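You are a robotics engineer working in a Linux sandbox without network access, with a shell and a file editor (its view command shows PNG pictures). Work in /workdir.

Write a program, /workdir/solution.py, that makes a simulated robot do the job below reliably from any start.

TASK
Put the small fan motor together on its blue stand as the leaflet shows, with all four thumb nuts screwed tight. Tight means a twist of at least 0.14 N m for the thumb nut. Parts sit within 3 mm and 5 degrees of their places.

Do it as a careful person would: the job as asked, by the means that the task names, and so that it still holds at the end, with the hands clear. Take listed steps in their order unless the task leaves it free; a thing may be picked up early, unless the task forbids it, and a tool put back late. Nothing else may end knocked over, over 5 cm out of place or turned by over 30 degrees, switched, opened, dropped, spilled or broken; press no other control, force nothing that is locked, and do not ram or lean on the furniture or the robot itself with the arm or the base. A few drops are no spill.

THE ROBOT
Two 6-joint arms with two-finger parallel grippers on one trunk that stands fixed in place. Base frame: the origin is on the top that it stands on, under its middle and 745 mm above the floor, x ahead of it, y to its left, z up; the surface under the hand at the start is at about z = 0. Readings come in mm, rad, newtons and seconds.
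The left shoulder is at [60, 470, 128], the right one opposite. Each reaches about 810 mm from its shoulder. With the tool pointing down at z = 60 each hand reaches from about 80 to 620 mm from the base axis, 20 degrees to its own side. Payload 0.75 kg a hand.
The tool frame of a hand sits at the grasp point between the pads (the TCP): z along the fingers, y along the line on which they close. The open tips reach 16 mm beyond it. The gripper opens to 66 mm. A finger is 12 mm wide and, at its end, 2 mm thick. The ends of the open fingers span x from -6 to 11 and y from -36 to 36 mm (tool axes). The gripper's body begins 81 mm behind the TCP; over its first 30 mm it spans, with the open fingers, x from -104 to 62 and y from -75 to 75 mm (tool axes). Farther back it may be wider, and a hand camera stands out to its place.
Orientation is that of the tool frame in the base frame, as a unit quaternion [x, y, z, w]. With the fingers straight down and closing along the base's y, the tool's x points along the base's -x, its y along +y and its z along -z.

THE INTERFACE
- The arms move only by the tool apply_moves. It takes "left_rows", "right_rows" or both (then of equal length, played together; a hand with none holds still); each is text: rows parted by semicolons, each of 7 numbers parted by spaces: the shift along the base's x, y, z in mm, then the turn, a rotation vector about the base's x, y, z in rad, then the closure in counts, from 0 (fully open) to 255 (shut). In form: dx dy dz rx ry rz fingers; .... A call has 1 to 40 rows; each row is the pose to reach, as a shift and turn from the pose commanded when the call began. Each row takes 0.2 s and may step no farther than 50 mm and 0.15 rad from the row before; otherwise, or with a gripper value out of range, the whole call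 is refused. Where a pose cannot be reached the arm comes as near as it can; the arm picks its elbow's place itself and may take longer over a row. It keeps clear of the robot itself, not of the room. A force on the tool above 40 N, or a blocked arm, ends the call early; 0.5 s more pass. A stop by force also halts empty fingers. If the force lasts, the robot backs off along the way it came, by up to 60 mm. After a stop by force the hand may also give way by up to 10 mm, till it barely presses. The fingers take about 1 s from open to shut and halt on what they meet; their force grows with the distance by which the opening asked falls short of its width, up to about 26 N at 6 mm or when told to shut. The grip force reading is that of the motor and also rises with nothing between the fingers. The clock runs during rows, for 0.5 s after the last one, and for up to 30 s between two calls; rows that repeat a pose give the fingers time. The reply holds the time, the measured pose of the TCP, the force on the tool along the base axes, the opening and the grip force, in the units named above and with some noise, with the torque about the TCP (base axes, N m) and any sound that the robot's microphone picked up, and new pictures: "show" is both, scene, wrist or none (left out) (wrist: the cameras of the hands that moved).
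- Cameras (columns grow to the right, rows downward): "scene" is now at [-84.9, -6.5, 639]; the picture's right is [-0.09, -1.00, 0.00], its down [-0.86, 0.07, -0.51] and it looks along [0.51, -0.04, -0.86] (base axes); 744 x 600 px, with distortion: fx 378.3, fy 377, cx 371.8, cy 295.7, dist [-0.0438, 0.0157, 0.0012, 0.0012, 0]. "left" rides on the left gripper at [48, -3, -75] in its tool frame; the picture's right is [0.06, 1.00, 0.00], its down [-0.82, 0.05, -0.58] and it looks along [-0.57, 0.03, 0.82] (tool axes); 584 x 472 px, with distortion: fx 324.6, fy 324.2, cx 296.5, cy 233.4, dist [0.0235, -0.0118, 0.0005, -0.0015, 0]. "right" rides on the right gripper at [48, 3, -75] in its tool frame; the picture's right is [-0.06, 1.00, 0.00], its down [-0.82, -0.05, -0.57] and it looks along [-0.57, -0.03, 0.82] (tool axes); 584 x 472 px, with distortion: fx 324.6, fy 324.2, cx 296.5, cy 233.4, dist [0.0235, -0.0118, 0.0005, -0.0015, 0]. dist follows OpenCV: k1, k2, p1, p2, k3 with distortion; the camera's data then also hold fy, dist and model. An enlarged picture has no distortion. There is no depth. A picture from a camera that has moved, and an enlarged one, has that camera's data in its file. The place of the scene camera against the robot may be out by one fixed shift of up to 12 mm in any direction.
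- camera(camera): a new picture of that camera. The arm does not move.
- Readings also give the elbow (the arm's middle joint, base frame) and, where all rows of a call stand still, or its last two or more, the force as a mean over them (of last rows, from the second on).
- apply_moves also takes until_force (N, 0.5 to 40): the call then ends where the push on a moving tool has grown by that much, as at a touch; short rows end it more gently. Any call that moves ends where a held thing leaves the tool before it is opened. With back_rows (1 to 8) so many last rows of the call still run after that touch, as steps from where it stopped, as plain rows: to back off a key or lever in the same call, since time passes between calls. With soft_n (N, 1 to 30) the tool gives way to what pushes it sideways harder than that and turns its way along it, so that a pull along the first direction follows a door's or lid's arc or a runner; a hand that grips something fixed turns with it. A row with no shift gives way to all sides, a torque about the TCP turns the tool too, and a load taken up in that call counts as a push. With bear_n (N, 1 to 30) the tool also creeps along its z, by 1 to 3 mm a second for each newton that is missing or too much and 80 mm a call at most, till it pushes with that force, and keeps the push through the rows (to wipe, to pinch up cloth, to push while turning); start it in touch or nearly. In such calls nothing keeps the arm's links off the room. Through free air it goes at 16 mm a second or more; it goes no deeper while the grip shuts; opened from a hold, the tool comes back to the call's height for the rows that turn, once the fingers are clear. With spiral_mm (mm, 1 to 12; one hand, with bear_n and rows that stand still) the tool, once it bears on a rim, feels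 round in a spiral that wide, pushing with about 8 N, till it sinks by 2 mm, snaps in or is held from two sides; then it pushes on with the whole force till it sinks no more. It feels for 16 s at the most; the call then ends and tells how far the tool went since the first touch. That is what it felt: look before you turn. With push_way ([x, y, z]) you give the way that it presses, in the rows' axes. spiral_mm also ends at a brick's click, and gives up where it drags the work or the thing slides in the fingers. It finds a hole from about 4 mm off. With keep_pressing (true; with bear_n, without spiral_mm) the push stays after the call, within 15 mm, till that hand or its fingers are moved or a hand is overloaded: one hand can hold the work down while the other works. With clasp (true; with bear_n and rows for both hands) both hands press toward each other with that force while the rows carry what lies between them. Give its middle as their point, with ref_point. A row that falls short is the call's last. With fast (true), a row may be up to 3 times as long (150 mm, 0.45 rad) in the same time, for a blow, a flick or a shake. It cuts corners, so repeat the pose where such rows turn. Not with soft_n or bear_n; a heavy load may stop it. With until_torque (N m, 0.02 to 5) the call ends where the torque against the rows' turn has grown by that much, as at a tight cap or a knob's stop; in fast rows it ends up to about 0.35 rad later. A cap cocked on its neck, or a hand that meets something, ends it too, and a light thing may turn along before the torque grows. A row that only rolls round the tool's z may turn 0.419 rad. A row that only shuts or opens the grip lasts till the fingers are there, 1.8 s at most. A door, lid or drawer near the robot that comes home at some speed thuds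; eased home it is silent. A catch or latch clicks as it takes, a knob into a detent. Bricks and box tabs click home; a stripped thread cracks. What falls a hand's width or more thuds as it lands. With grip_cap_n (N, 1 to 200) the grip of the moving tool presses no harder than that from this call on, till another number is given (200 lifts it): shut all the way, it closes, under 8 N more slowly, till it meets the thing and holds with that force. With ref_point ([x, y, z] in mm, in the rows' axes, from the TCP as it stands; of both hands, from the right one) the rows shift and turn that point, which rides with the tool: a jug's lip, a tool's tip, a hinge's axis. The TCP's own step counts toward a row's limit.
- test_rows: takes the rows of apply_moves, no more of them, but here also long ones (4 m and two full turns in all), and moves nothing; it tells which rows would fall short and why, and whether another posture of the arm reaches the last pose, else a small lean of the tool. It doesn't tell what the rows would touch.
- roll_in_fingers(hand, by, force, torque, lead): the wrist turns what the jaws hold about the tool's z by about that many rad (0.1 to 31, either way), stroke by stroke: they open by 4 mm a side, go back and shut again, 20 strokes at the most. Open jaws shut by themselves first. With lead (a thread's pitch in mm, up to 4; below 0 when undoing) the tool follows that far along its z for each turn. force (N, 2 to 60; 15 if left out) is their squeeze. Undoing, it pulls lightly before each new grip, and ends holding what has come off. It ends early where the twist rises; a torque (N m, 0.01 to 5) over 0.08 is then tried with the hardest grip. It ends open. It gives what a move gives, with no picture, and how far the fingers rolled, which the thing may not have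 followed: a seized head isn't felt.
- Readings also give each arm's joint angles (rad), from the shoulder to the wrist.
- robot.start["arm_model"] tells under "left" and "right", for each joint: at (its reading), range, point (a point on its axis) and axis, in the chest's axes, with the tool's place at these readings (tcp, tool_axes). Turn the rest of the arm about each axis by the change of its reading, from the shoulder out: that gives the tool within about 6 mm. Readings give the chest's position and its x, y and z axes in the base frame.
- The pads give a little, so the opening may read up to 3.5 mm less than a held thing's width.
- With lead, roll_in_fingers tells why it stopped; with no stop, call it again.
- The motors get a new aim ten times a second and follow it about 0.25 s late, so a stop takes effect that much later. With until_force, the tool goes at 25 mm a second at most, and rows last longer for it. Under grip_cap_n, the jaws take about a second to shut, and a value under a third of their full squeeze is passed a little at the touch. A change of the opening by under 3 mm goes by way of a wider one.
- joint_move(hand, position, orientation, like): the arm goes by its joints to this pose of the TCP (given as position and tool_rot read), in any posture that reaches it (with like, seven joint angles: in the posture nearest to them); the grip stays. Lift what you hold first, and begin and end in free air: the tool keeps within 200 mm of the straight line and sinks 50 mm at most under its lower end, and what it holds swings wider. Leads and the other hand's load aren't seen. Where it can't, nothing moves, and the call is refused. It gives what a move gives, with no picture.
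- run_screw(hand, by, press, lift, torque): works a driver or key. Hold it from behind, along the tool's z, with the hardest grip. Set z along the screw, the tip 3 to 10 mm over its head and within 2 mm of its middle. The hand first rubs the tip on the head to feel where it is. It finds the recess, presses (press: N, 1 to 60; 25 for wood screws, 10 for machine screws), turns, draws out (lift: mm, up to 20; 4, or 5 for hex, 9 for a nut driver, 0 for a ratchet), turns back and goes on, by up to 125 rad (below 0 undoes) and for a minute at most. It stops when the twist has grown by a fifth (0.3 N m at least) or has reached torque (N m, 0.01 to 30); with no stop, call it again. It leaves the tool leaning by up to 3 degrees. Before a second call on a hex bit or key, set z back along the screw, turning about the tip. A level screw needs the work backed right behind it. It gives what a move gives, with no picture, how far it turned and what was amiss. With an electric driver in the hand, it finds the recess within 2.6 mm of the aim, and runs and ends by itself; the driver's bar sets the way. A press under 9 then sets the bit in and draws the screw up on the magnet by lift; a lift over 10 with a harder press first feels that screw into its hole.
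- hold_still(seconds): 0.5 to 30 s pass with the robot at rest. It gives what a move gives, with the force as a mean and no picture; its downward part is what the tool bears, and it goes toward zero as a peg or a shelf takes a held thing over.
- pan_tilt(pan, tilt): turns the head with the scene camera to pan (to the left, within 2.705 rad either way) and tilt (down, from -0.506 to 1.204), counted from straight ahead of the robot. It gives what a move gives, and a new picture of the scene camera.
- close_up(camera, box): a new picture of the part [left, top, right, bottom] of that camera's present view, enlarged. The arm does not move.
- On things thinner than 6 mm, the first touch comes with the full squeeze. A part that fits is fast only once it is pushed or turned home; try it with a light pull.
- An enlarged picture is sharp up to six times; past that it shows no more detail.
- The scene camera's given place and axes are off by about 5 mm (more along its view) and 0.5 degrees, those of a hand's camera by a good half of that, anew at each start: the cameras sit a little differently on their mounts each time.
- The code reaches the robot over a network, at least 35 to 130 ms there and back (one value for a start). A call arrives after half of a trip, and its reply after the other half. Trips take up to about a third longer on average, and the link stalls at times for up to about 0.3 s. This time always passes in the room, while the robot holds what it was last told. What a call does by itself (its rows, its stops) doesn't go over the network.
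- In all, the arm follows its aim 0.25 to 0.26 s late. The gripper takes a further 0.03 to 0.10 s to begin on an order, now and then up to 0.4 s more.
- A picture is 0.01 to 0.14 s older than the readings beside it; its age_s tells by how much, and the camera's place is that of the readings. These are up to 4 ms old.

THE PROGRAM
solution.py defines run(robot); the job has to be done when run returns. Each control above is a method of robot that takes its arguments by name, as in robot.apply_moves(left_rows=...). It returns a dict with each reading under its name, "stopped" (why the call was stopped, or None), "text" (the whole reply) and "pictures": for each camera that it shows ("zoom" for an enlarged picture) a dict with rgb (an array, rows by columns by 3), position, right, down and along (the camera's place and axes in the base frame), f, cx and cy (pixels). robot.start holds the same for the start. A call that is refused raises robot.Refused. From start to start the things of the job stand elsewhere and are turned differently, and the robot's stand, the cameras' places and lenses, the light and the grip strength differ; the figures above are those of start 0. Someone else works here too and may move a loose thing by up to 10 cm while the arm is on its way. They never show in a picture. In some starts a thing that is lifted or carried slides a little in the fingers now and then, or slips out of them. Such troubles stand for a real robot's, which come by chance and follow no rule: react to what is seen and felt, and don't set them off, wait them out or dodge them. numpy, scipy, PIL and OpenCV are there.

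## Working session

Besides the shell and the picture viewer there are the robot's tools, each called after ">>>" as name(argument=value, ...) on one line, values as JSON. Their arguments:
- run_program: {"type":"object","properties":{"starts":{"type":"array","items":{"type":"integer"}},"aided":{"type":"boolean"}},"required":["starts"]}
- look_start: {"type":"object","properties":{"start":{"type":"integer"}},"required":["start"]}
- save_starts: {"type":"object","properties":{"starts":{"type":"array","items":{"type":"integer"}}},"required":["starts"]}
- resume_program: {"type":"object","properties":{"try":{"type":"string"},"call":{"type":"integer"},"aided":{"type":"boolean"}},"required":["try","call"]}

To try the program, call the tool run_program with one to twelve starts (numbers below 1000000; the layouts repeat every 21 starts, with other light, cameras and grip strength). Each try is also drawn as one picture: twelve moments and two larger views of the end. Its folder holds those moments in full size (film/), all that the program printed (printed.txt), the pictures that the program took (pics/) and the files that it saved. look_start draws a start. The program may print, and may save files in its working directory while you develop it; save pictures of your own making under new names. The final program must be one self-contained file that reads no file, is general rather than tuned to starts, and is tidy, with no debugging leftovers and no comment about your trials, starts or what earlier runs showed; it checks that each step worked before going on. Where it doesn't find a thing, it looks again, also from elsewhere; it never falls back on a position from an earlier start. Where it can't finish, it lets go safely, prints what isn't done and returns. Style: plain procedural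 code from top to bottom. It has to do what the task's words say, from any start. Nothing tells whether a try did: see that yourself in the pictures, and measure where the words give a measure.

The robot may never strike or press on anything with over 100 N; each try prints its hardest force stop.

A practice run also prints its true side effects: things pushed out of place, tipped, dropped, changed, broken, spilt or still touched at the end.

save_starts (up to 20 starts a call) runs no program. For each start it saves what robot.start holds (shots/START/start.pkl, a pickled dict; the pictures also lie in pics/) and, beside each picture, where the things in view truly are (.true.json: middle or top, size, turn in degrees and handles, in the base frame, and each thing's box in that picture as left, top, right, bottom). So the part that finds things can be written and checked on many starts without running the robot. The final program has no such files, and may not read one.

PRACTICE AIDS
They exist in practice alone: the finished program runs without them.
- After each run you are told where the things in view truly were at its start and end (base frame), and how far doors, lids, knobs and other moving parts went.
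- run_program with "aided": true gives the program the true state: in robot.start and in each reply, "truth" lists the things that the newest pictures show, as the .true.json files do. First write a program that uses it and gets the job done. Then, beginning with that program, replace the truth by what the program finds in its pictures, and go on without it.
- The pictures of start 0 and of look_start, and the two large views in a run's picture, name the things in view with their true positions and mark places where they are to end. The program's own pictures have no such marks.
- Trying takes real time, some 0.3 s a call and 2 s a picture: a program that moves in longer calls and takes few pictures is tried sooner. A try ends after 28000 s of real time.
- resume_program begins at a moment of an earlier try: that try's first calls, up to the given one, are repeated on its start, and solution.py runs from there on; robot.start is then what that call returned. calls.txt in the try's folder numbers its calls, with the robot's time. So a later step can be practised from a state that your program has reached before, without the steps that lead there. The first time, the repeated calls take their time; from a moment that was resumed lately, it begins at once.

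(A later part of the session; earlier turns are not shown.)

>>> run_program(starts=[0], aided=true)

```text
start 0: the program ran to its end; ended at 6 s after 12 calls; force stops 0; side effects: none; picture: runs/003_start0/film.png
truly, at the start (base frame, mm): bronze bush middle [421.0, 113.0, 16.0], turned 125.0 degrees; felt oil ring middle [482.0, 20.0, 14.0], turned -1.0 degrees; bronze bush middle [459.0, 61.0, 16.0], turned 116.0 degrees; felt oil ring middle [261.0, 268.0, 14.0], turned -3.0 degrees; copper wound stator middle [278.0, 175.0, 26.0], turned 3.0 degrees; rotor middle [178.0, -207.0, 59.0], turned 99.0 degrees; shaft spacer middle [452.0, 359.0, 5.0], turned 79.0 degrees; end bell middle [101.0, 72.0, 9.0], turned 11.0 degrees; round vented cover middle [479.0, -285.0, 19.0], turned -72.0 degrees; thumb nut middle [275.0, 90.0, 20.0], turned 87.0 degrees; thumb nut middle [489.0, -110.0, 20.0], turned 100.0 degrees; thumb nut middle [292.0, -235.0, 20.0], turned -117.0 degrees; thumb nut middle [446.0, -29.0, 20.0], turned 162.0 degrees; motor stand middle [353.0, 20.0, 68.0], turned -90.0 degrees; motor parts board middle [363.0, 20.0, 13.0], turned -90.0 degrees; motor leaflet middle [621.0, 17.0, 133.0], turned -93.0 degrees
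truly, at the end (base frame, mm): bronze bush middle [421.0, 113.0, 16.0], turned 125.0 degrees; felt oil ring middle [482.0, 20.0, 14.0], turned -1.0 degrees; bronze bush middle [459.0, 61.0, 16.0], turned 116.0 degrees; felt oil ring middle [261.0, 268.0, 14.0], turned -3.0 degrees; copper wound stator middle [278.0, 175.0, 26.0], turned 3.0 degrees; rotor middle [178.0, -207.0, 59.0], turned 99.0 degrees; shaft spacer middle [452.0, 359.0, 5.0], turned 79.0 degrees; end bell middle [101.0, 72.0, 9.0], turned 11.0 degrees; round vented cover middle [479.0, -285.0, 19.0], turned -72.0 degrees; thumb nut middle [275.0, 90.0, 20.0], turned 87.0 degrees; thumb nut middle [489.0, -110.0, 20.0], turned 100.0 degrees; thumb nut middle [292.0, -235.0, 20.0], turned -117.0 degrees; thumb nut middle [446.0, -29.0, 20.0], turned 162.0 degrees; yellow t-shirt middle [311.0, 558.0, 32.0], its own corners (two of the hem, then the upper outer ends) [[290.0, 615.0, 1.0], [337.0, 565.0, 1.0], [301.0, 452.0, 4.0], [275.0, 530.0, 1.0]], the middle of its top edge [278.0, 543.0, 59.0], 18% lying open
time: 3.5
left_position: [249.7, 428.7, 301.2]
left_tool_rot: [0.0, 1.0, 0.0, -0.009]
left_wrist_force: [2.5, -1.3, 2.2]
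left_torque: [-0.01, 0.09, -0.05]
left_gripper_width: 65.9
left_finger_force: 0.1
left_joint angles: [0.211, -0.499, 0.0, 1.796, 0.003, 1.862, 0.209]
left_elbow: [-28.3, 491.4, 419.6]
right_position: [250.7, -430.4, 307.8]
right_tool_rot: [-0.001, 1.0, 0.001, -0.004]
right_wrist_force: [2.3, 0.5, 1.4]
right_torque: [0.01, -0.12, 0.0]
right_gripper_width: 66.1
right_finger_force: 0.0
right_joint angles: [0.201, -0.497, 0.0, 1.773, 0.003, 1.874, 0.199]
right_elbow: [-28.8, -488.2, 416.9]
left joints allow a turn about the tool's z of: [3.142, -2.793]
right joints allow a turn about the tool's z of: [2.793, -3.142]
chest position: [0.2, 0.1, 127.9]
chest axes: [[1.0, 0.0, 0.0], [0.0, 1.0, 0.0], [0.0, 0.0, 1.0]]
head pan, tilt: [-0.086, 1.035]
time: 4.8
left_position: [249.5, 428.8, 300.9]
left_tool_rot: [0.001, 1.0, 0.0, -0.007]
left_wrist_force: [2.7, -0.5, 1.2]
left_torque: [0.03, 0.08, 0.01]
left_gripper_width: 65.9
left_finger_force: 0.1
left_joint angles: [0.211, -0.501, 0.0, 1.799, 0.003, 1.859, 0.209]
left_elbow: [-29.3, 492.4, 418.8]
right_position: [250.3, -430.7, 307.7]
right_tool_rot: [-0.002, 1.0, 0.001, -0.004]
right_wrist_force: [1.6, 0.1, 0.4]
right_torque: [0.0, -0.13, -0.01]
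right_gripper_width: 66.1
right_finger_force: 0.1
right_joint angles: [0.199, -0.497, 0.0, 1.773, 0.003, 1.876, 0.197]
right_elbow: [-28.8, -488.2, 416.9]
chest position: [0.2, 0.1, 127.9]
chest axes: [[1.0, 0.0, 0.0], [0.0, 1.0, 0.0], [0.0, 0.0, 1.0]]
head pan, tilt: [0.0, 0.7]
2.97 times; it has an f, cx and cy of its own {'position': array([-63.1,   0. , 668.2]), 'right': array([ 5.e-04, -1.e+00,  0.e+00]), 'down': array([-6.436e-01, -3.000e-04, -7.653e-01]), 'along': array([ 7.653e-01,  4.000e-04, -6.436e-01]), 'f': 1124.4, 'cx': 394.5, 'cy': 342.4, 'age_s': 0.017, 'rgb': (603, 744, 3)}
```

```bash
cd /workdir && ls -R runs/ | head -70; cat runs/003_start0/calls.txt
```

```text
runs/:
003_start0

runs/003_start0:
calls.txt
film
film.png
pics
printed.txt
solution.py

runs/003_start0/film:
00_0s.png
01_0s.png
02_3s.png
03_3s.png
04_3s.png
05_3s.png
06_5s.png
07_5s.png
08_5s.png
09_5s.png
10_6s.png
11_6s.png

runs/003_start0/pics:
000_left.json
000_left.png
000_right.json
000_right.png
000_scene.json
000_scene.png
001_left.json
001_left.png
001_right.json
001_right.png
001_scene.json
001_scene.png
002_scene.json
002_scene.png
003_zoom.json
003_zoom.png
004_zoom.json
004_zoom.png
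005_zoom.json
005_zoom.png
006_zoom.json
006_zoom.png
007_zoom.json
007_zoom.png
008_zoom.json
008_zoom.png
009_zoom.json
009_zoom.png
010_zoom.json
010_zoom.png
011_zoom.json
011_zoom.png
012_zoom.json
012_zoom.png
1 3.5 s apply_moves
2 4.8 s pan_tilt
3 4.9 s close_up
4 5.0 s close_up
5 5.1 s close_up
6 5.2 s close_up
7 5.2 s close_up
8 5.3 s close_up
9 5.4 s close_up
10 5.5 s close_up
11 5.6 s close_up
12 5.7 s close_up
```

View /workdir/runs/003_start0/film.png

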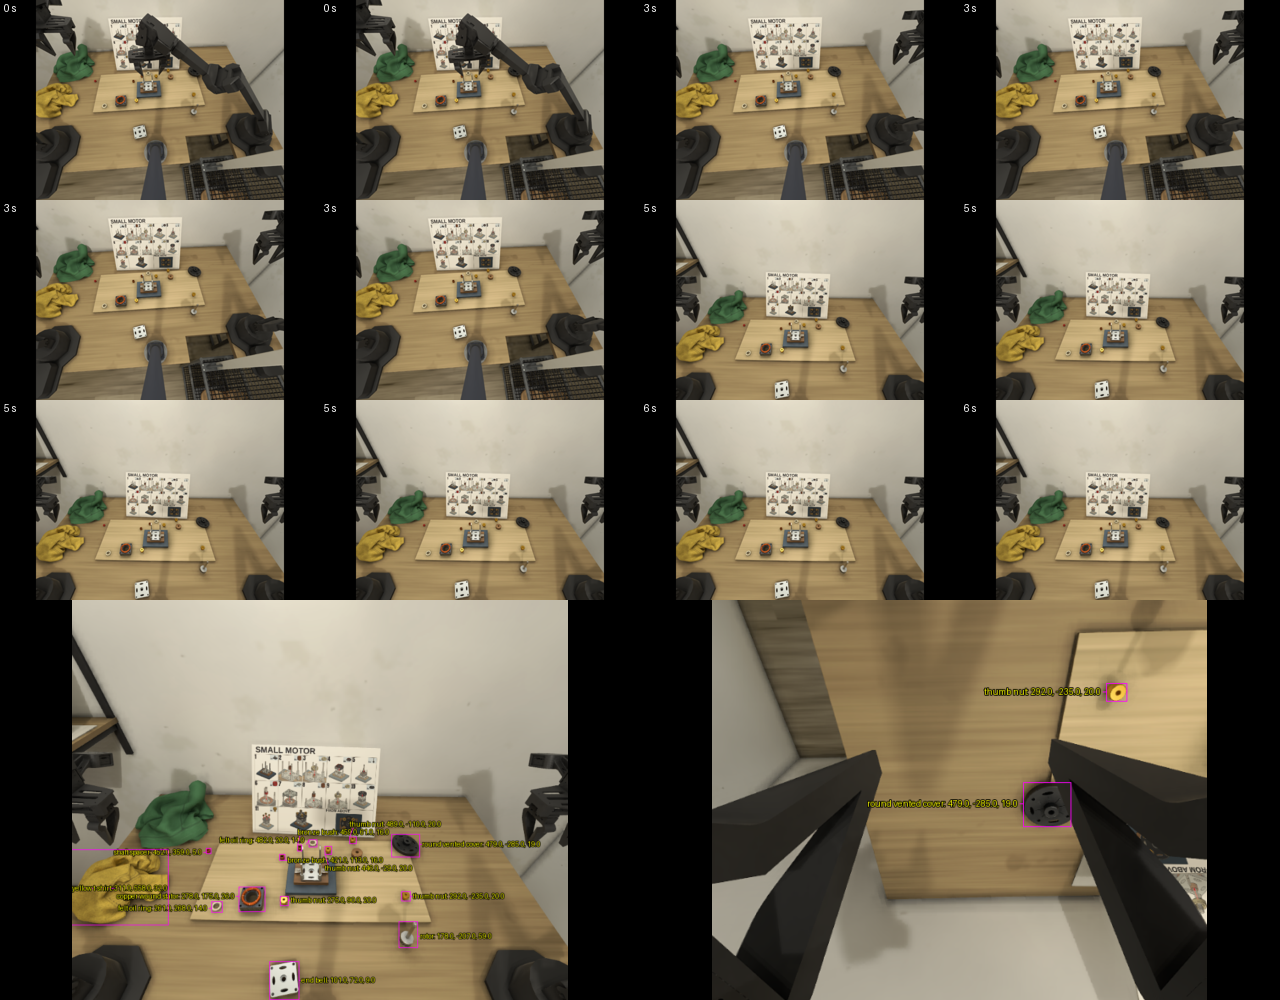

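```bash
cd /workdir && cat > mont.py <<'E'
import sys,cv2,numpy as np
# mont.py out cols scale files...
out,cols,sc=sys.argv[1],int(sys.argv[2]),float(sys.argv[3])
ims=[]
for f in sys.argv[4:]:
    im=cv2.imread(f); im=cv2.resize(im,None,fx=sc,fy=sc,interpolation=cv2.INTER_AREA if sc<1 else cv2.INTER_CUBIC)
    cv2.putText(im,f.split('/')[-1][:-4],(3,12),0,0.4,(0,0,255),1); ims.append(im)
H=max(i.shape[0] for i in ims);W=max(i.shape[1] for i in ims)
R=(len(ims)+cols-1)//cols
M=np.zeros((R*H,cols*W,3),np.uint8)
for k,im in enumerate(ims): M[k//cols*H:k//cols*H+im.shape[0],k%cols*W:k%cols*W+im.shape[1]]=im
cv2.imwrite(out,M)
E
P=runs/003_start0/pics; python3 mont.py view/a.png 2 1 $P/004_zoom.png $P/006_zoom.png $P/005_zoom.png $P/007_zoom.png;  python3 mont.py view/b.png 3 0.9 $P/008_zoom.png $P/009_zoom.png $P/01[012]_zoom.png $P/003_zoom.png
```

```text
(no output)
```

View /workdir/view/a.png

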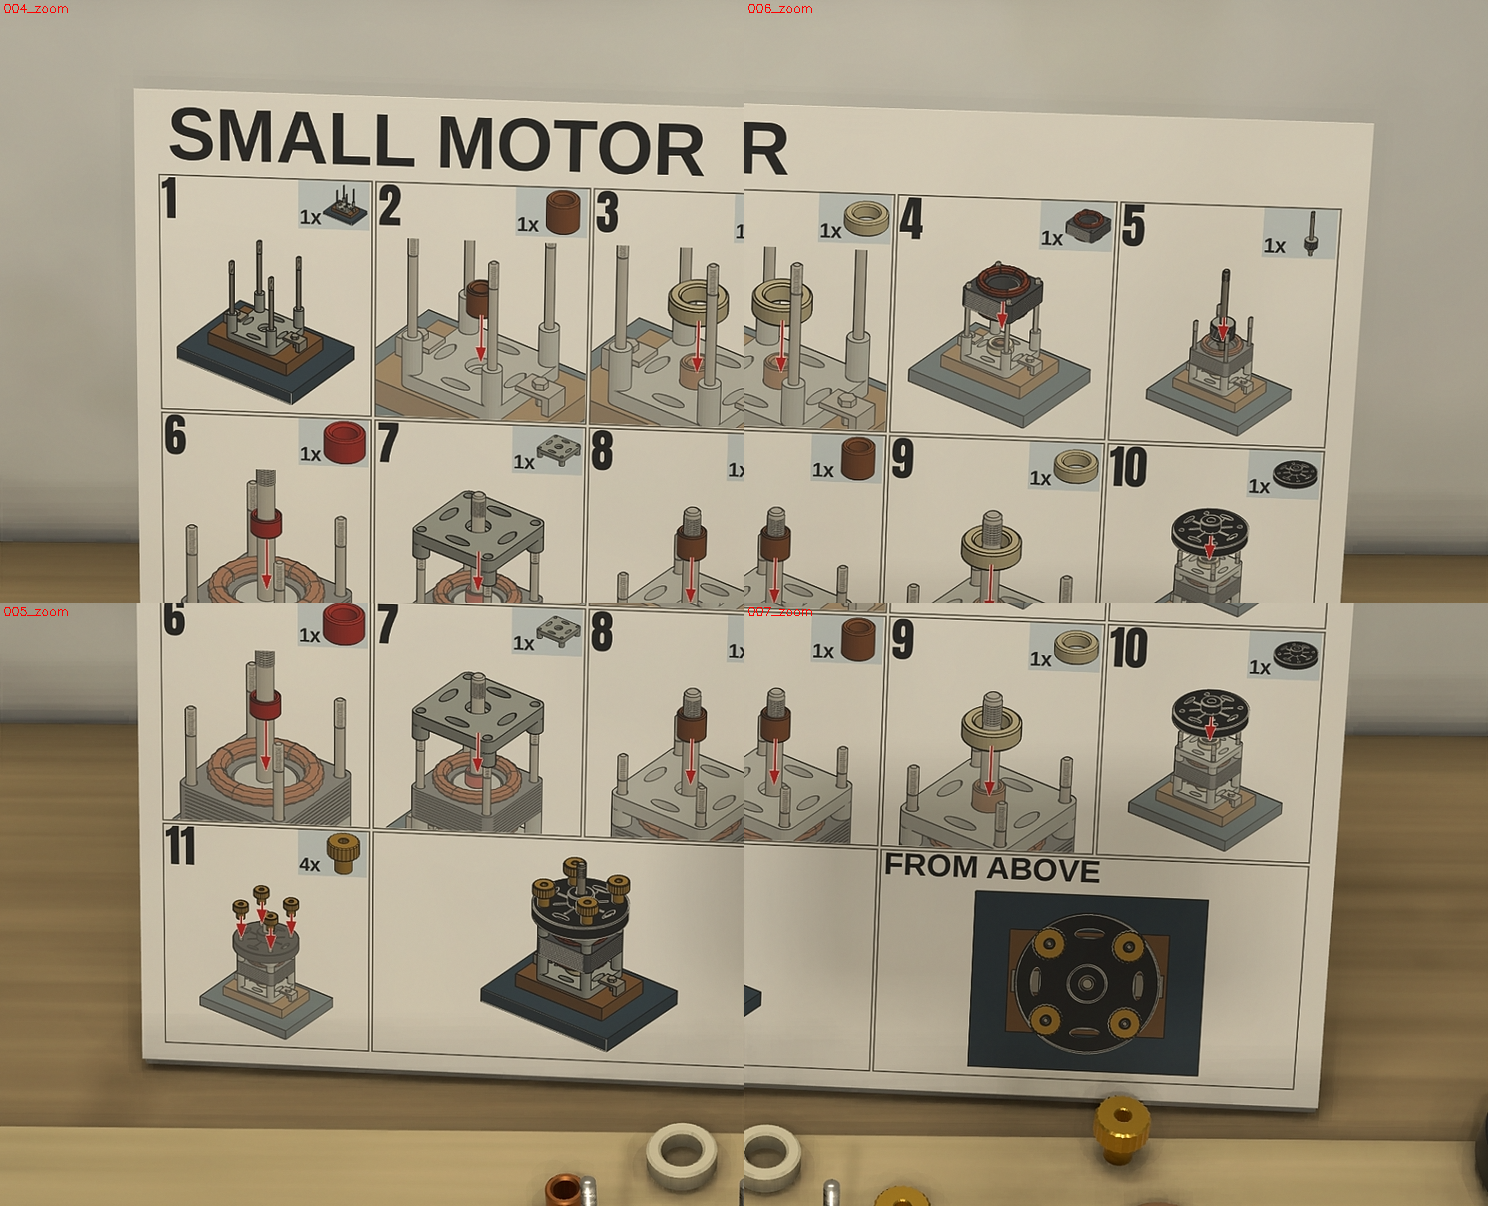

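View /workdir/view/b.png

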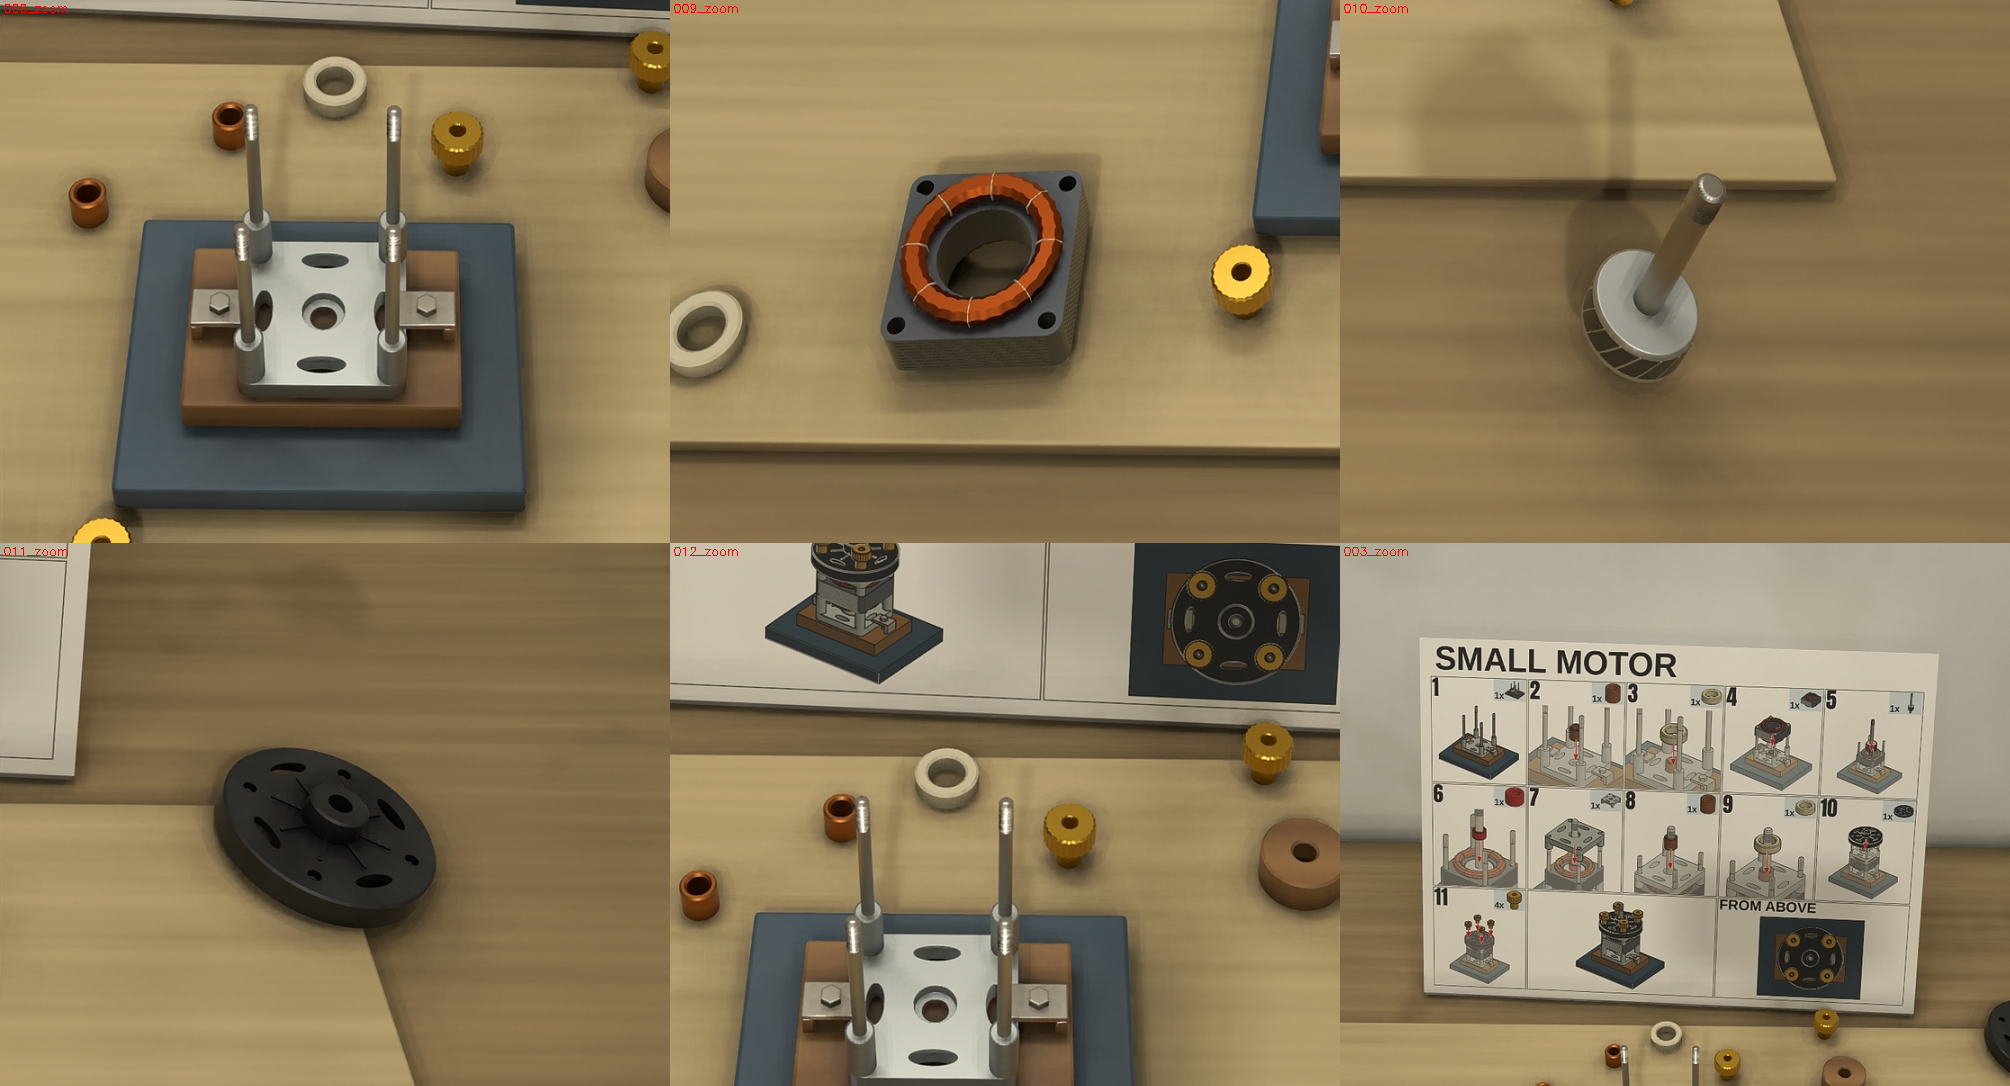

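```bash
cd /workdir
cat > solution.py <<'E'
import numpy as np, time, pickle, os
from scipy.spatial.transform import Rotation as Rot
LOG=[]
def call(robot,name,**kw):
    t=time.time()
    r=getattr(robot,name)(**kw)
    d={k:v for k,v in r.items() if k!='pictures'}
    d['pictures']={c:{k:v for k,v in p.items() if k!='rgb'} for c,p in r.get('pictures',{}).items()}
    LOG.append((name,kw,d,time.time()-t))
    return r
def rows(d,w=(0,0,0),g=0,n=None):
    d=np.array(d,float);w=np.array(w,float)
    n=n or int(max(1,np.ceil(np.linalg.norm(d)/35),np.ceil(np.linalg.norm(w)/0.14)))
    return ';'.join('%f %f %f %f %f %f %d'%(*(d*(i+1)/n),*(w*(i+1)/n),g) for i in range(n))
def proj(p,P):
    d=np.array(P)-p['position']
    return p['cx']+p['f']*(d@p['right'])/(d@p['along']),p['cy']+p['f']*(d@p['down'])/(d@p['along'])
def run(robot):
    print(os.getcwd(),os.cpu_count())
    s=robot.start
    lp=np.array(s['left_position']); rp=np.array(s['right_position'])
    call(robot,'apply_moves',left_rows=rows(np.array([250,430,300])-lp))
    r=call(robot,'pan_tilt',pan=0,tilt=0.8); sc=r['pictures']['scene']
    def zs(P,h=62):
        u,v=proj(sc,P); return call(robot,'close_up',camera='scene',box=[u-h,v-h*600/744,u+h,v+h*600/744])
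    mv=lambda *a,show='none',**k: call(robot,'apply_moves',right_rows=rows(*a,**k),**({'show':show} if show!='none' else {}))
    r=mv(np.array([353,20,190])-rp,show='wrist')
    print(r['text'])
    r=call(robot,'close_up',camera='right',box=[0,0,584,472]); print(r['text'],r['pictures']['zoom']['rgb'].shape,r.keys())
    r=call(robot,'close_up',camera='right',box=[146,0,446,300]); print(r['text'],r['pictures']['zoom']['rgb'].shape)
    r=call(robot,'close_up',camera='right',box=[246,0,346,300]); print(r['text'],r['pictures']['zoom']['rgb'].shape)
    zs([353,20,260],110)
    for ax in range(3):
        e=np.eye(3)[ax]
        for sg in (1,-1):
            for i in range(8):
                r=mv(e*sg*1.5)
                print(ax,sg,r['right_position'],r['right_tool_rot'],r['right_wrist_force'],r['right_joint angles'])
                if i in (3,7): call(robot,'close_up',camera='right',box=[146,0,446,300])
    mv((0,0,0),g=255,n=6,show='wrist')
    zs([353,20,260],110)
    for k in range(2):
        r=mv((0,0,0),(0,0,np.pi/4),g=255)
        zs([353,20,260],110)
    zs([353,20,200],40)
    r=mv((0,0,0),g=128,n=6,show='wrist'); print(r['text'])
    r=mv((0,0,0),g=0,n=6,show='wrist')
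    call(robot,'close_up',camera='right',box=[146,0,446,300])
    zs([353,20,260],110)
    r=mv((0,0,0),(0,0,np.pi/2),g=0,show='wrist'); print(r['text'])
    call(robot,'close_up',camera='right',box=[146,0,446,300])
    zs([353,20,260],110)
    print([(l[0][:5],round(l[3],2)) for l in LOG])
    pickle.dump(LOG,open('log.pkl','wb'))
E
```

```text
(no output)
```

>>> run_program(starts=[0], aided=true)

```text
start 0: the program ran to its end; ended at 58 s after 81 calls; force stops 0; side effects: none; picture: runs/004_start0/film.png
truly, at the start (base frame, mm): bronze bush middle [421.0, 113.0, 16.0], turned 125.0 degrees; felt oil ring middle [482.0, 20.0, 14.0], turned -1.0 degrees; bronze bush middle [459.0, 61.0, 16.0], turned 116.0 degrees; felt oil ring middle [261.0, 268.0, 14.0], turned -3.0 degrees; copper wound stator middle [278.0, 175.0, 26.0], turned 3.0 degrees; rotor middle [178.0, -207.0, 59.0], turned 99.0 degrees; shaft spacer middle [452.0, 359.0, 5.0], turned 79.0 degrees; end bell middle [101.0, 72.0, 9.0], turned 11.0 degrees; round vented cover middle [479.0, -285.0, 19.0], turned -72.0 degrees; thumb nut middle [275.0, 90.0, 20.0], turned 87.0 degrees; thumb nut middle [489.0, -110.0, 20.0], turned 100.0 degrees; thumb nut middle [292.0, -235.0, 20.0], turned -117.0 degrees; thumb nut middle [446.0, -29.0, 20.0], turned 162.0 degrees; motor stand middle [353.0, 20.0, 68.0], turned -90.0 degrees; motor parts board middle [363.0, 20.0, 13.0], turned -90.0 degrees; motor leaflet middle [621.0, 17.0, 133.0], turned -93.0 degrees
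truly, at the end (base frame, mm): bronze bush middle [421.0, 113.0, 16.0], turned 125.0 degrees; felt oil ring middle [482.0, 20.0, 14.0], turned -1.0 degrees; bronze bush middle [459.0, 61.0, 16.0], turned 116.0 degrees; felt oil ring middle [261.0, 268.0, 14.0], turned -3.0 degrees; copper wound stator middle [278.0, 175.0, 26.0], turned 3.0 degrees; rotor middle [178.0, -207.0, 59.0], turned 99.0 degrees; shaft spacer middle [452.0, 359.0, 5.0], turned 79.0 degrees; end bell middle [101.0, 72.0, 9.0], turned 11.0 degrees; round vented cover middle [479.0, -285.0, 19.0], turned -72.0 degrees; thumb nut middle [275.0, 90.0, 20.0], turned 87.0 degrees; thumb nut middle [489.0, -110.0, 20.0], turned 100.0 degrees; thumb nut middle [292.0, -235.0, 20.0], turned -117.0 degrees; thumb nut middle [446.0, -29.0, 20.0], turned 162.0 degrees; motor stand middle [353.0, 20.0, 68.0], turned -90.0 degrees; motor parts board middle [363.0, 20.0, 13.0], turned -90.0 degrees; yellow t-shirt middle [311.0, 558.0, 32.0], its own corners (two of the hem, then the upper outer ends) [[290.0, 615.0, 1.0], [337.0, 565.0, 1.0], [301.0, 452.0, 4.0], [275.0, 530.0, 1.0]], the middle of its top edge [278.0, 543.0, 59.0], 18% lying open
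h: 32.8
right_finger_force: 0.2
right_joint angles: [1.105, 0.702, 0.0, 0.52, 0.009, 1.944, -0.468]
right_elbow: [167.2, -253.1, 319.5]
right joints allow a turn about the tool's z of: [3.491, -2.443]
chest position: [0.2, 0.1, 127.9]
chest axes: [[1.0, 0.0, 0.0], [0.0, 1.0, 0.0], [0.0, 0.0, 1.0]]
head pan, tilt: [-0.002, 0.801]
time: 57.4
left_position: [249.8, 429.8, 300.7]
left_tool_rot: [0.0, 1.0, 0.002, -0.005]
left_wrist_force: [-0.6, 0.2, 0.4]
left_torque: [-0.01, 0.0, -0.01]
left_gripper_width: 65.9
left_finger_force: 0.0
left_joint angles: [0.209, -0.503, 0.0, 1.801, 0.0, 1.857, 0.208]
left_elbow: [-31.4, 490.1, 420.0]
right_position: [291.2, -8.9, 222.9]
right_tool_rot: [1.0, -0.002, -0.004, 0.012]
right_wrist_force: [0.3, 0.9, 0.2]
right_torque: [-0.05, 0.04, 0.04]
right_gripper_width: 66.1
right_finger_force: 0.1
right_joint angles: [1.107, 0.705, 0.0, 0.508, -0.003, 1.953, -2.033]
right_elbow: [168.3, -255.3, 318.4]
right joints allow a turn about the tool's z of: [5.061, -0.873]
chest position: [0.2, 0.1, 127.9]
chest axes: [[1.0, 0.0, 0.0], [0.0, 1.0, 0.0], [0.0, 0.0, 1.0]]
head pan, tilt: [-0.002, 0.801]
[('apply', 0.66), ('pan_t', 1.18), ('apply', 0.79), ('close', 0.42), ('close', 0.41), ('close', 0.4), ('close', 0.56), ('apply', 0.32), ('apply', 0.33), ('apply', 0.31), ('apply', 0.39), ('close', 0.5), ('apply', 0.32), ('apply', 0.54), ('apply', 0.31), ('apply', 0.31), ('close', 0.49), ('apply', 0.31), ('apply', 0.31), ('apply', 0.31), ('apply', 0.34), ('close', 0.72), ('apply', 0.32), ('apply', 0.33), ('apply', 0.32), ('apply', 0.32), ('close', 0.48), ('apply', 0.32), ('apply', 0.36), ('apply', 0.34), ('apply', 0.68), ('close', 0.43), ('apply', 0.31), ('apply', 0.34), ('apply', 0.29), ('apply', 0.3), ('close', 0.5), ('apply', 0.34), ('apply', 0.54), ('apply',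 0.32), ('apply', 0.4), ('close', 0.48), ('apply', 0.33), ('apply', 0.34), ('apply', 0.36), ('apply', 0.32), ('close', 0.7), ('apply', 0.31), ('apply', 0.3), ('apply', 0.31), ('apply', 0.3), ('close', 0.48), ('apply', 0.34), ('apply', 0.3), ('apply', 0.31), ('apply', 0.56), ('close', 0.43), ('apply', 0.31), ('apply', 0.3), ('apply', 0.3), ('apply', 0.3), ('close', 0.48), ('apply', 0.31), ('apply', 0.3), ('apply', 0.53), ('apply', 0.3), ('close', 0.44), ('apply', 1.34), ('close', 0.66), ('apply', 0.7), ('close', 0.9), ('apply', 0.73), ('close', 0.67), ('close', 0.61), ('apply', 1.42), ('apply', 1.22), ('close', 0.57), ('close', 0.57), ('apply', 2.42), ('close', 0.41), ('close', 0.61)]
```

```bash
ls /workdir/runs/*
```

```text
/workdir/runs/003_start0:
calls.txt
film
film.png
pics
printed.txt
solution.py

/workdir/runs/004_start0:
calls.txt
film
film.png
log.pkl
pics
printed.txt
solution.py
```

```bash
cd /workdir && head -75 runs/004_start0/printed.txt | cut -c1-700| grep -v left_
```

```text
/workdir/runs/004_start0 2
time: 3.6
right_position: [293.6, -1.2, 226.6]
right_tool_rot: [-0.001, 1.0, -0.007, -0.003]
right_wrist_force: [-1.2, -1.3, -0.6]
right_torque: [-0.06, -0.01, -0.02]
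right_gripper_width: 66.1
right_finger_force: 0.1
right_joint angles: [1.108, 0.836, 0.0, 0.244, 0.002, 2.079, 1.107]
right_elbow: [175.4, -233.4, 285.8]
right hand out of reach, approached as far as the arm can: row 1 (row 1: the arm is stretched; short by 18.0 mm and 0.0 rad)
right joints allow a turn about the tool's z of: [1.92, -4.014]
chest position: [0.2, 0.1, 127.9]
chest axes: [[1.0, 0.0, 0.0], [0.0, 1.0, 0.0], [0.0, 0.0, 1.0]]
head pan, tilt: [-0.002, 0.801]
1.01 times; it has an f, cx and cy of its own (475, 584, 3) dict_keys(['stopped', 'text', '1.01 times; it has an f, cx and cy of its own', 'truth', 'pictures'])
1.59 times; it has an f, cx and cy of its own (475, 584, 3)
1.59 times; it has an f, cx and cy of its own (475, 584, 3)
0 1 [294.6, -0.9, 226.4] [-0.002, 1.0, -0.006, -0.004] [-0.1, -2.1, 0.2] [1.107, 0.84, 0.0, 0.239, 0.002, 2.079, 1.103]
0 1 [296.5, -1.9, 226.5] [-0.001, 1.0, -0.006, -0.004] [0.1, -1.2, -0.1] [1.103, 0.838, 0.0, 0.239, 0.002, 2.079, 1.1]
0 1 [297.6, -1.9, 226.3] [-0.001, 1.0, -0.005, -0.004] [-0.4, -1.9, -0.4] [1.101, 0.843, 0.0, 0.232, 0.002, 2.08, 1.098]
0 1 [299.5, -2.7, 225.9] [-0.001, 1.0, -0.005, -0.004] [-1.2, -1.8, -0.7] [1.096, 0.846, 0.0, 0.227, 0.002, 2.08, 1.096]
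0 1 [299.7, -2.4, 225.6] [-0.001, 1.0, -0.005, -0.004] [-1.0, -0.6, -1.1] [1.096, 0.848, 0.0, 0.225, 0.002, 2.082, 1.096]
0 1 [301.1, -2.9, 225.5] [-0.001, 1.0, -0.005, -0.004] [-1.2, -1.4, -1.3] [1.094, 0.848, 0.0, 0.223, 0.002, 2.082, 1.093]
0 1 [302.1, -3.1, 225.1] [-0.001, 1.0, -0.004, -0.003] [-0.6, -1.2, 0.4] [1.093, 0.853, 0.0, 0.216, 0.002, 2.084, 1.091]
0 1 [303.0, -3.7, 224.8] [-0.001, 1.0, -0.005, -0.004] [-0.5, -1.4, -0.2] [1.089, 0.853, 0.0, 0.216, 0.002, 2.084, 1.087]
0 -1 [303.1, -3.5, 224.5] [-0.001, 1.0, -0.005, -0.004] [-0.1, -0.4, 1.1] [1.089, 0.855, 0.0, 0.213, 0.002, 2.086, 1.087]
0 -1 [302.6, -3.3, 224.6] [-0.001, 1.0, -0.005, -0.004] [-0.5, -1.2, 0.5] [1.091, 0.855, 0.0, 0.211, 0.002, 2.087, 1.089]
0 -1 [301.7, -3.5, 224.6] [-0.001, 1.0, -0.006, -0.004] [-0.1, -1.1, 0.5] [1.093, 0.855, 0.0, 0.215, 0.002, 2.087, 1.091]
0 -1 [299.9, -2.6, 224.6] [-0.001, 1.0, -0.006, -0.004] [0.3, -0.2, 0.4] [1.096, 0.852, 0.0, 0.218, 0.002, 2.086, 1.094]
0 -1 [299.4, -1.1, 216.6] [-0.001, 1.0, -0.013, -0.008] [1.5, 1.9, 0.3] [1.098, 0.846, 0.0, 0.26, 0.002, 2.066, 1.096]
0 -1 [298.7, -0.9, 212.2] [-0.001, 1.0, -0.016, -0.009] [2.7, 6.0, 1.0] [1.1, 0.815, 0.0, 0.34, 0.002, 2.025, 1.098]
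0 -1 [296.6, -0.7, 213.0] [-0.002, 1.0, -0.016, -0.009] [3.1, 7.8, 0.8] [1.103, 0.805, 0.0, 0.358, 0.002, 2.016, 1.1]
0 -1 [294.9, -0.3, 213.2] [-0.001, 1.0, -0.016, -0.009] [4.1, 6.6, 2.1] [1.107, 0.801, 0.0, 0.365, 0.002, 2.014, 1.103]
1 1 [294.0, -0.9, 223.5] [-0.002, 1.0, -0.007, -0.004] [-2.0, -2.9, -1.5] [1.108, 0.798, 0.0, 0.33, 0.002, 2.03, 1.105]
1 1 [294.2, -0.4, 225.6] [-0.002, 1.0, -0.005, -0.004] [-0.5, -3.4, -1.7] [1.108, 0.817, 0.0, 0.288, 0.002, 2.051, 1.105]
1 1 [293.1, 1.4, 225.0] [-0.002, 1.0, -0.004, -0.003] [-1.3, -1.1, -1.0] [1.112, 0.836, 0.0, 0.248, 0.002, 2.068, 1.108]
1 1 [293.1, 1.9, 224.6] [-0.001, 1.0, -0.004, -0.003] [-0.6, -1.2, 0.6] [1.112, 0.845, 0.0, 0.234, 0.002, 2.073, 1.11]
1 1 [292.7, 1.8, 224.7] [-0.002, 1.0, -0.004, -0.003] [-0.1, -1.2, -0.4] [1.112, 0.845, 0.0, 0.234, 0.002, 2.073, 1.11]
1 1 [292.8, 2.1, 224.2] [-0.001, 1.0, -0.004, -0.003] [-0.3, 0.2, 1.0] [1.112, 0.85, 0.0, 0.225, 0.002, 2.077, 1.11]
1 1 [292.4, 2.4, 223.9] [-0.002, 1.0, -0.005, -0.003] [0.0, -2.1, 0.7] [1.114, 0.853, 0.0, 0.222, 0.002, 2.079, 1.11]
1 1 [292.4, 2.5, 223.9] [-0.002, 1.0, -0.004, -0.003] [-0.3, -0.7, 0.2] [1.114, 0.853, 0.0, 0.222, 0.002, 2.079, 1.11]
1 -1 [292.8, 3.2, 212.7] [-0.001, 1.0, -0.015, -0.008] [1.6, 2.8, -1.1] [1.114, 0.846, 0.0, 0.276, 0.002, 2.054, 1.11]
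1 -1 [292.1, 2.2, 210.8] [-0.001, 1.0, -0.016, -0.009] [3.7, 7.5, 1.1] [1.114, 0.799, 0.0, 0.375, 0.002, 2.002, 1.112]
1 -1 [291.7, 1.3, 210.3] [-0.001, 1.0, -0.016, -0.009] [3.8, 7.5, 2.5] [1.114, 0.785, 0.0, 0.403, 0.002, 1.99, 1.112]
1 -1 [290.9, 0.3, 210.2] [-0.001, 1.0, -0.016, -0.009] [4.4, 7.3, 2.3] [1.114, 0.768, 0.0, 0.438, 0.002, 1.974, 1.11]
1 -1 [290.5, -1.4, 210.7] [-0.002, 1.0, -0.016, -0.009] [4.0, 7.7, 1.8] [1.112, 0.749, 0.0, 0.473, 0.002, 1.958, 1.108]
1 -1 [290.3, -2.9, 211.2] [-0.002, 1.0, -0.016, -0.009] [3.7, 8.0, 2.7] [1.112, 0.731, 0.0, 0.503, 0.002, 1.944, 1.108]
1 -1 [291.1, -4.4, 211.5] [-0.002, 1.0, -0.016, -0.009] [3.6, 8.0, 2.9] [1.108, 0.724, 0.0, 0.515, 0.002, 1.939, 1.107]
1 -1 [290.9, -5.9, 211.4] [-0.002, 1.0, -0.016, -0.009] [4.3, 9.6, 3.0] [1.108, 0.709, 0.0, 0.543, 0.002, 1.925, 1.105]
2 1 [290.6, -6.4, 214.4] [-0.002, 1.0, -0.014, -0.008] [-0.8, -1.1, -2.1] [1.108, 0.707, 0.0, 0.536, 0.002, 1.932, 1.105]
2 1 [290.5, -6.8, 214.7] [-0.002, 1.0, -0.015, -0.009] [-0.5, 0.1, -2.1] [1.108, 0.707, 0.0, 0.536, 0.002, 1.934, 1.105]
2 1 [290.2, -7.3, 223.8] [-0.002, 1.0, -0.009, -0.005] [-2.4, -3.4, -2.8] [1.108, 0.707, 0.0, 0.503, 0.002, 1.951, 1.105]
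2 1 [290.0, -7.7, 226.6] [-0.002, 1.0, -0.007, -0.004] [-3.0, -5.2, -1.9] [1.108, 0.707, 0.0, 0.494, 0.002, 1.958, 1.105]
2 1 [289.8, -8.0, 230.3] [-0.002, 1.0, -0.005, -0.004] [-2.8, -5.6, -3.3] [1.108, 0.707, 0.0, 0.478, 0.002, 1.969, 1.105]
2 1 [290.3, -7.7, 232.3] [-0.002, 1.0, -0.005, -0.004] [-3.2, -6.7, -3.7] [1.108, 0.724, 0.0, 0.438, 0.002, 1.991, 1.105]
2 1 [289.7, -7.9, 233.9] [-0.002, 1.0, -0.005, -0.004] [-3.5, -6.3, -3.1] [1.108, 0.728, 0.0, 0.428, 0.002, 1.998, 1.105]
2 1 [289.9, -7.9, 234.9] [-0.002, 1.0, -0.005, -0.004] [-2.8, -6.8, -2.2] [1.108, 0.74, 0.0, 0.4, 0.002, 2.014, 1.105]
2 -1 [290.7, -6.6, 229.5] [-0.002, 1.0, -0.009, -0.005] [2.0, 3.1, 2.2] [1.108, 0.742, 0.0, 0.417, 0.003, 2.004, 1.105]
2 -1 [290.7, -6.4, 223.9] [-0.002, 1.0, -0.013, -0.008] [2.9, 5.7, 2.1] [1.108, 0.742, 0.0, 0.436, 0.003, 1.993, 1.105]
2 -1 [291.1, -5.8, 220.5] [-0.002, 1.0, -0.015, -0.008] [3.1, 7.3, 2.1] [1.108, 0.742, 0.0, 0.45, 0.003, 1.984, 1.105]
2 -1 [291.0, -5.8, 217.7] [-0.002, 1.0, -0.015, -0.009] [4.0, 8.0, 2.2] [1.108, 0.731, 0.0, 0.478, 0.003, 1.967, 1.105]
2 -1 [291.4, -5.5, 216.9] [-0.002, 1.0, -0.015, -0.009] [3.6, 6.9, 3.1] [1.108, 0.731, 0.0, 0.483, 0.003, 1.962, 1.105]
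2 -1 [291.1, -5.8, 214.5] [-0.002, 1.0, -0.016, -0.009] [4.7, 8.6, 2.9] [1.108, 0.721, 0.0, 0.51, 0.003, 1.946, 1.105]
2 -1 [291.4, -5.5, 212.3] [-0.002, 1.0, -0.016, -0.009] [4.5, 8.6, 1.7] [1.108, 0.721, 0.0, 0.518, 0.003, 1.939, 1.105]
2 -1 [291.0, -5.9, 211.2] [-0.002, 1.0, -0.016, -0.009] [4.5, 7.2, 2.4] [1.108, 0.71, 0.0, 0.541, 0.003, 1.927, 1.105]
time: 52.0
```

```bash
cd /workdir && ls runs/004_start0/pics/*.png | tr '\n' ' ' | sed 's#runs/004_start0/pics/##g'; P=runs/004_start0/pics; python3 mont.py view/a.png 3 0.85 $P/006_zoom.png $P/020_zoom.png $P/021_zoom.png $P/022_zoom.png $P/027_zoom.png $P/030_zoom.png $P/019_right.png $P/024_right.png $P/004_zoom.png
```

```text
000_left.png 000_right.png 000_scene.png 002_scene.png 003_right.png 004_zoom.png 005_zoom.png 006_zoom.png 007_zoom.png 012_zoom.png 018_zoom.png 024_zoom.png 029_zoom.png 035_zoom.png 040_zoom.png 046_zoom.png 052_zoom.png 057_zoom.png 063_zoom.png 068_zoom.png 074_zoom.png 075_right.png 076_zoom.png 079_zoom.png 081_zoom.png 082_zoom.png 083_right.png 084_right.png 086_zoom.png 087_zoom.png 088_right.png 089_zoom.png 090_zoom.png [ WARN:0@0.029] global loadsave.cpp:275 findDecoder imread_('runs/004_start0/pics/020_zoom.png'): can't open/read file: check file path/integrity
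Traceback (most recent call last):
  File "/workdir/mont.py", line 6, in <module>
    im=cv2.imread(f); im=cv2.resize(im,None,fx=sc,fy=sc,interpolation=cv2.INTER_AREA if sc<1 else cv2.INTER_CUBIC)
                         ~~~~~~~~~~^^^^^^^^^^^^^^^^^^^^^^^^^^^^^^^^^^^^^^^^^^^^^^^^^^^^^^^^^^^^^^^^^^^^^^^^^^^^^^^
cv2.error: OpenCV(4.12.0) /io/opencv/modules/imgproc/src/resize.cpp:4208: error: (-215:Assertion failed) !ssize.empty() in function 'resize'
```

View /workdir/view/a.png

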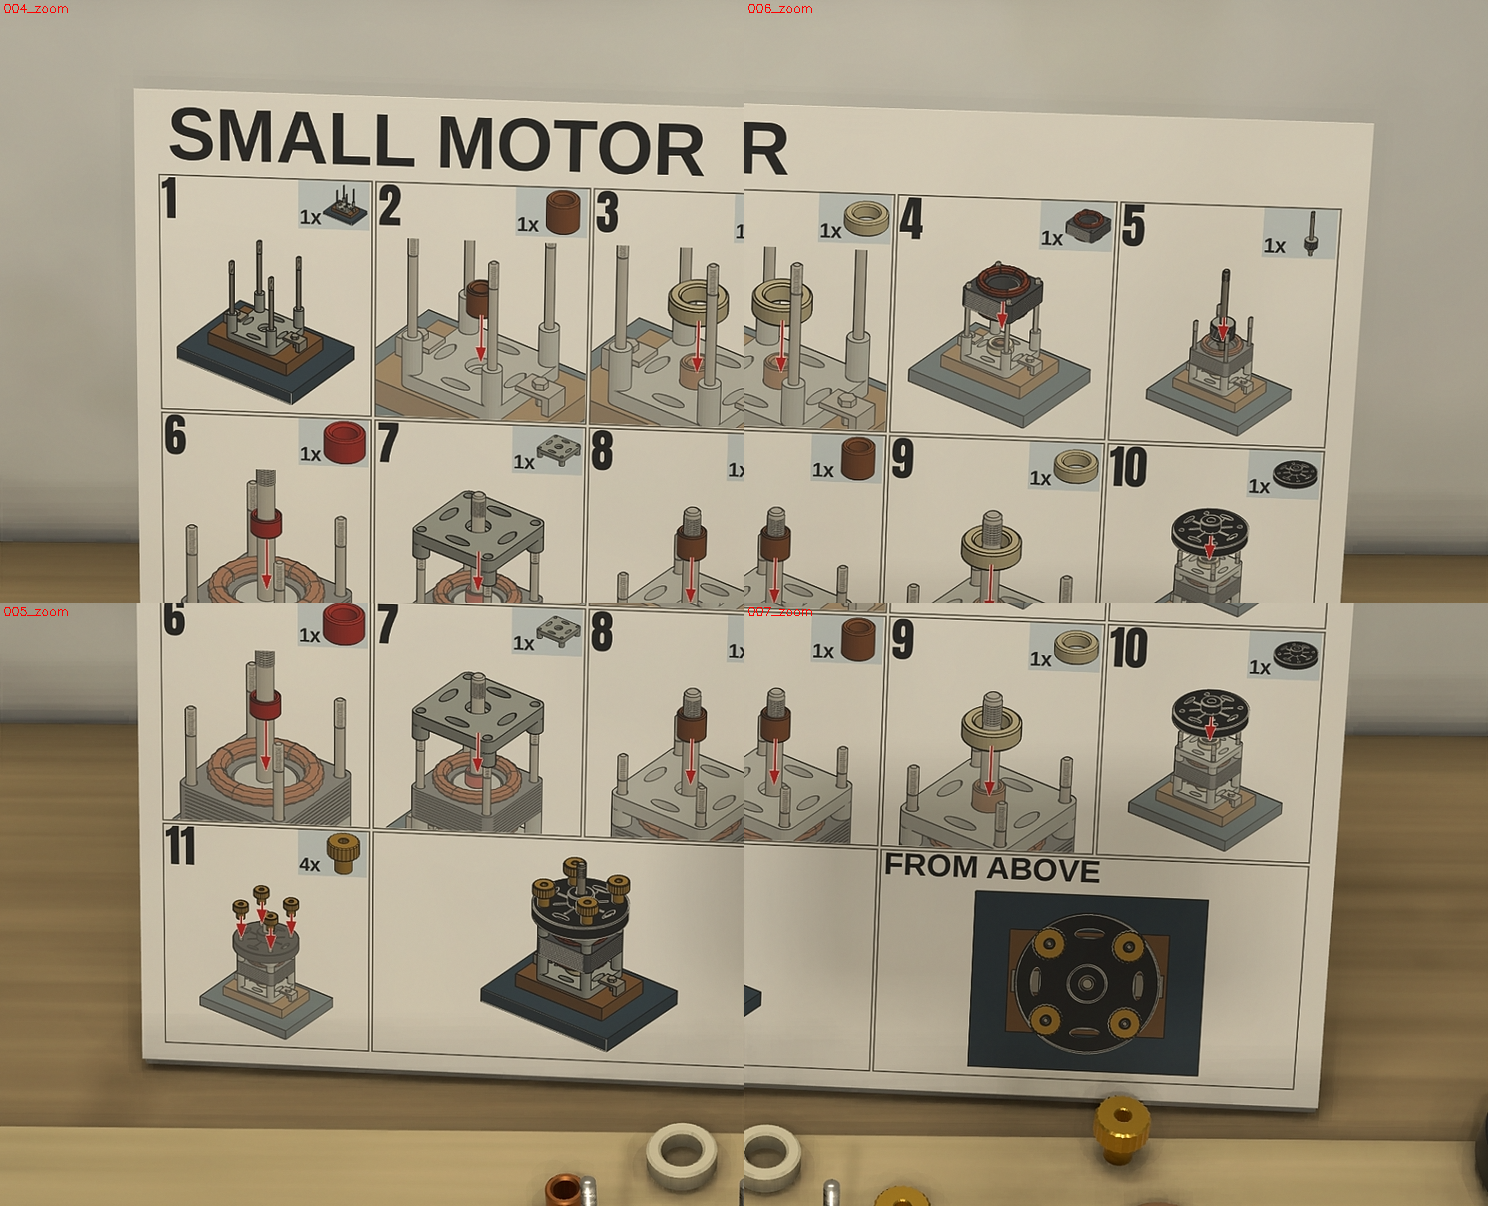

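```bash
cd /workdir && P=runs/004_start0/pics; python3 mont.py view/a.png 3 0.85 $P/007_zoom.png $P/076_zoom.png $P/079_zoom.png $P/081_zoom.png $P/087_zoom.png $P/090_zoom.png $P/075_right.png $P/083_right.png $P/005_zoom.png; python3 -c "
import cv2,numpy as np
a=cv2.imread('/workdir/view/a.png'); cv2.imwrite('/workdir/view/a.png',(255*(a/255.)**0.6).astype(np.uint8))"
```

```text
(no output)
```

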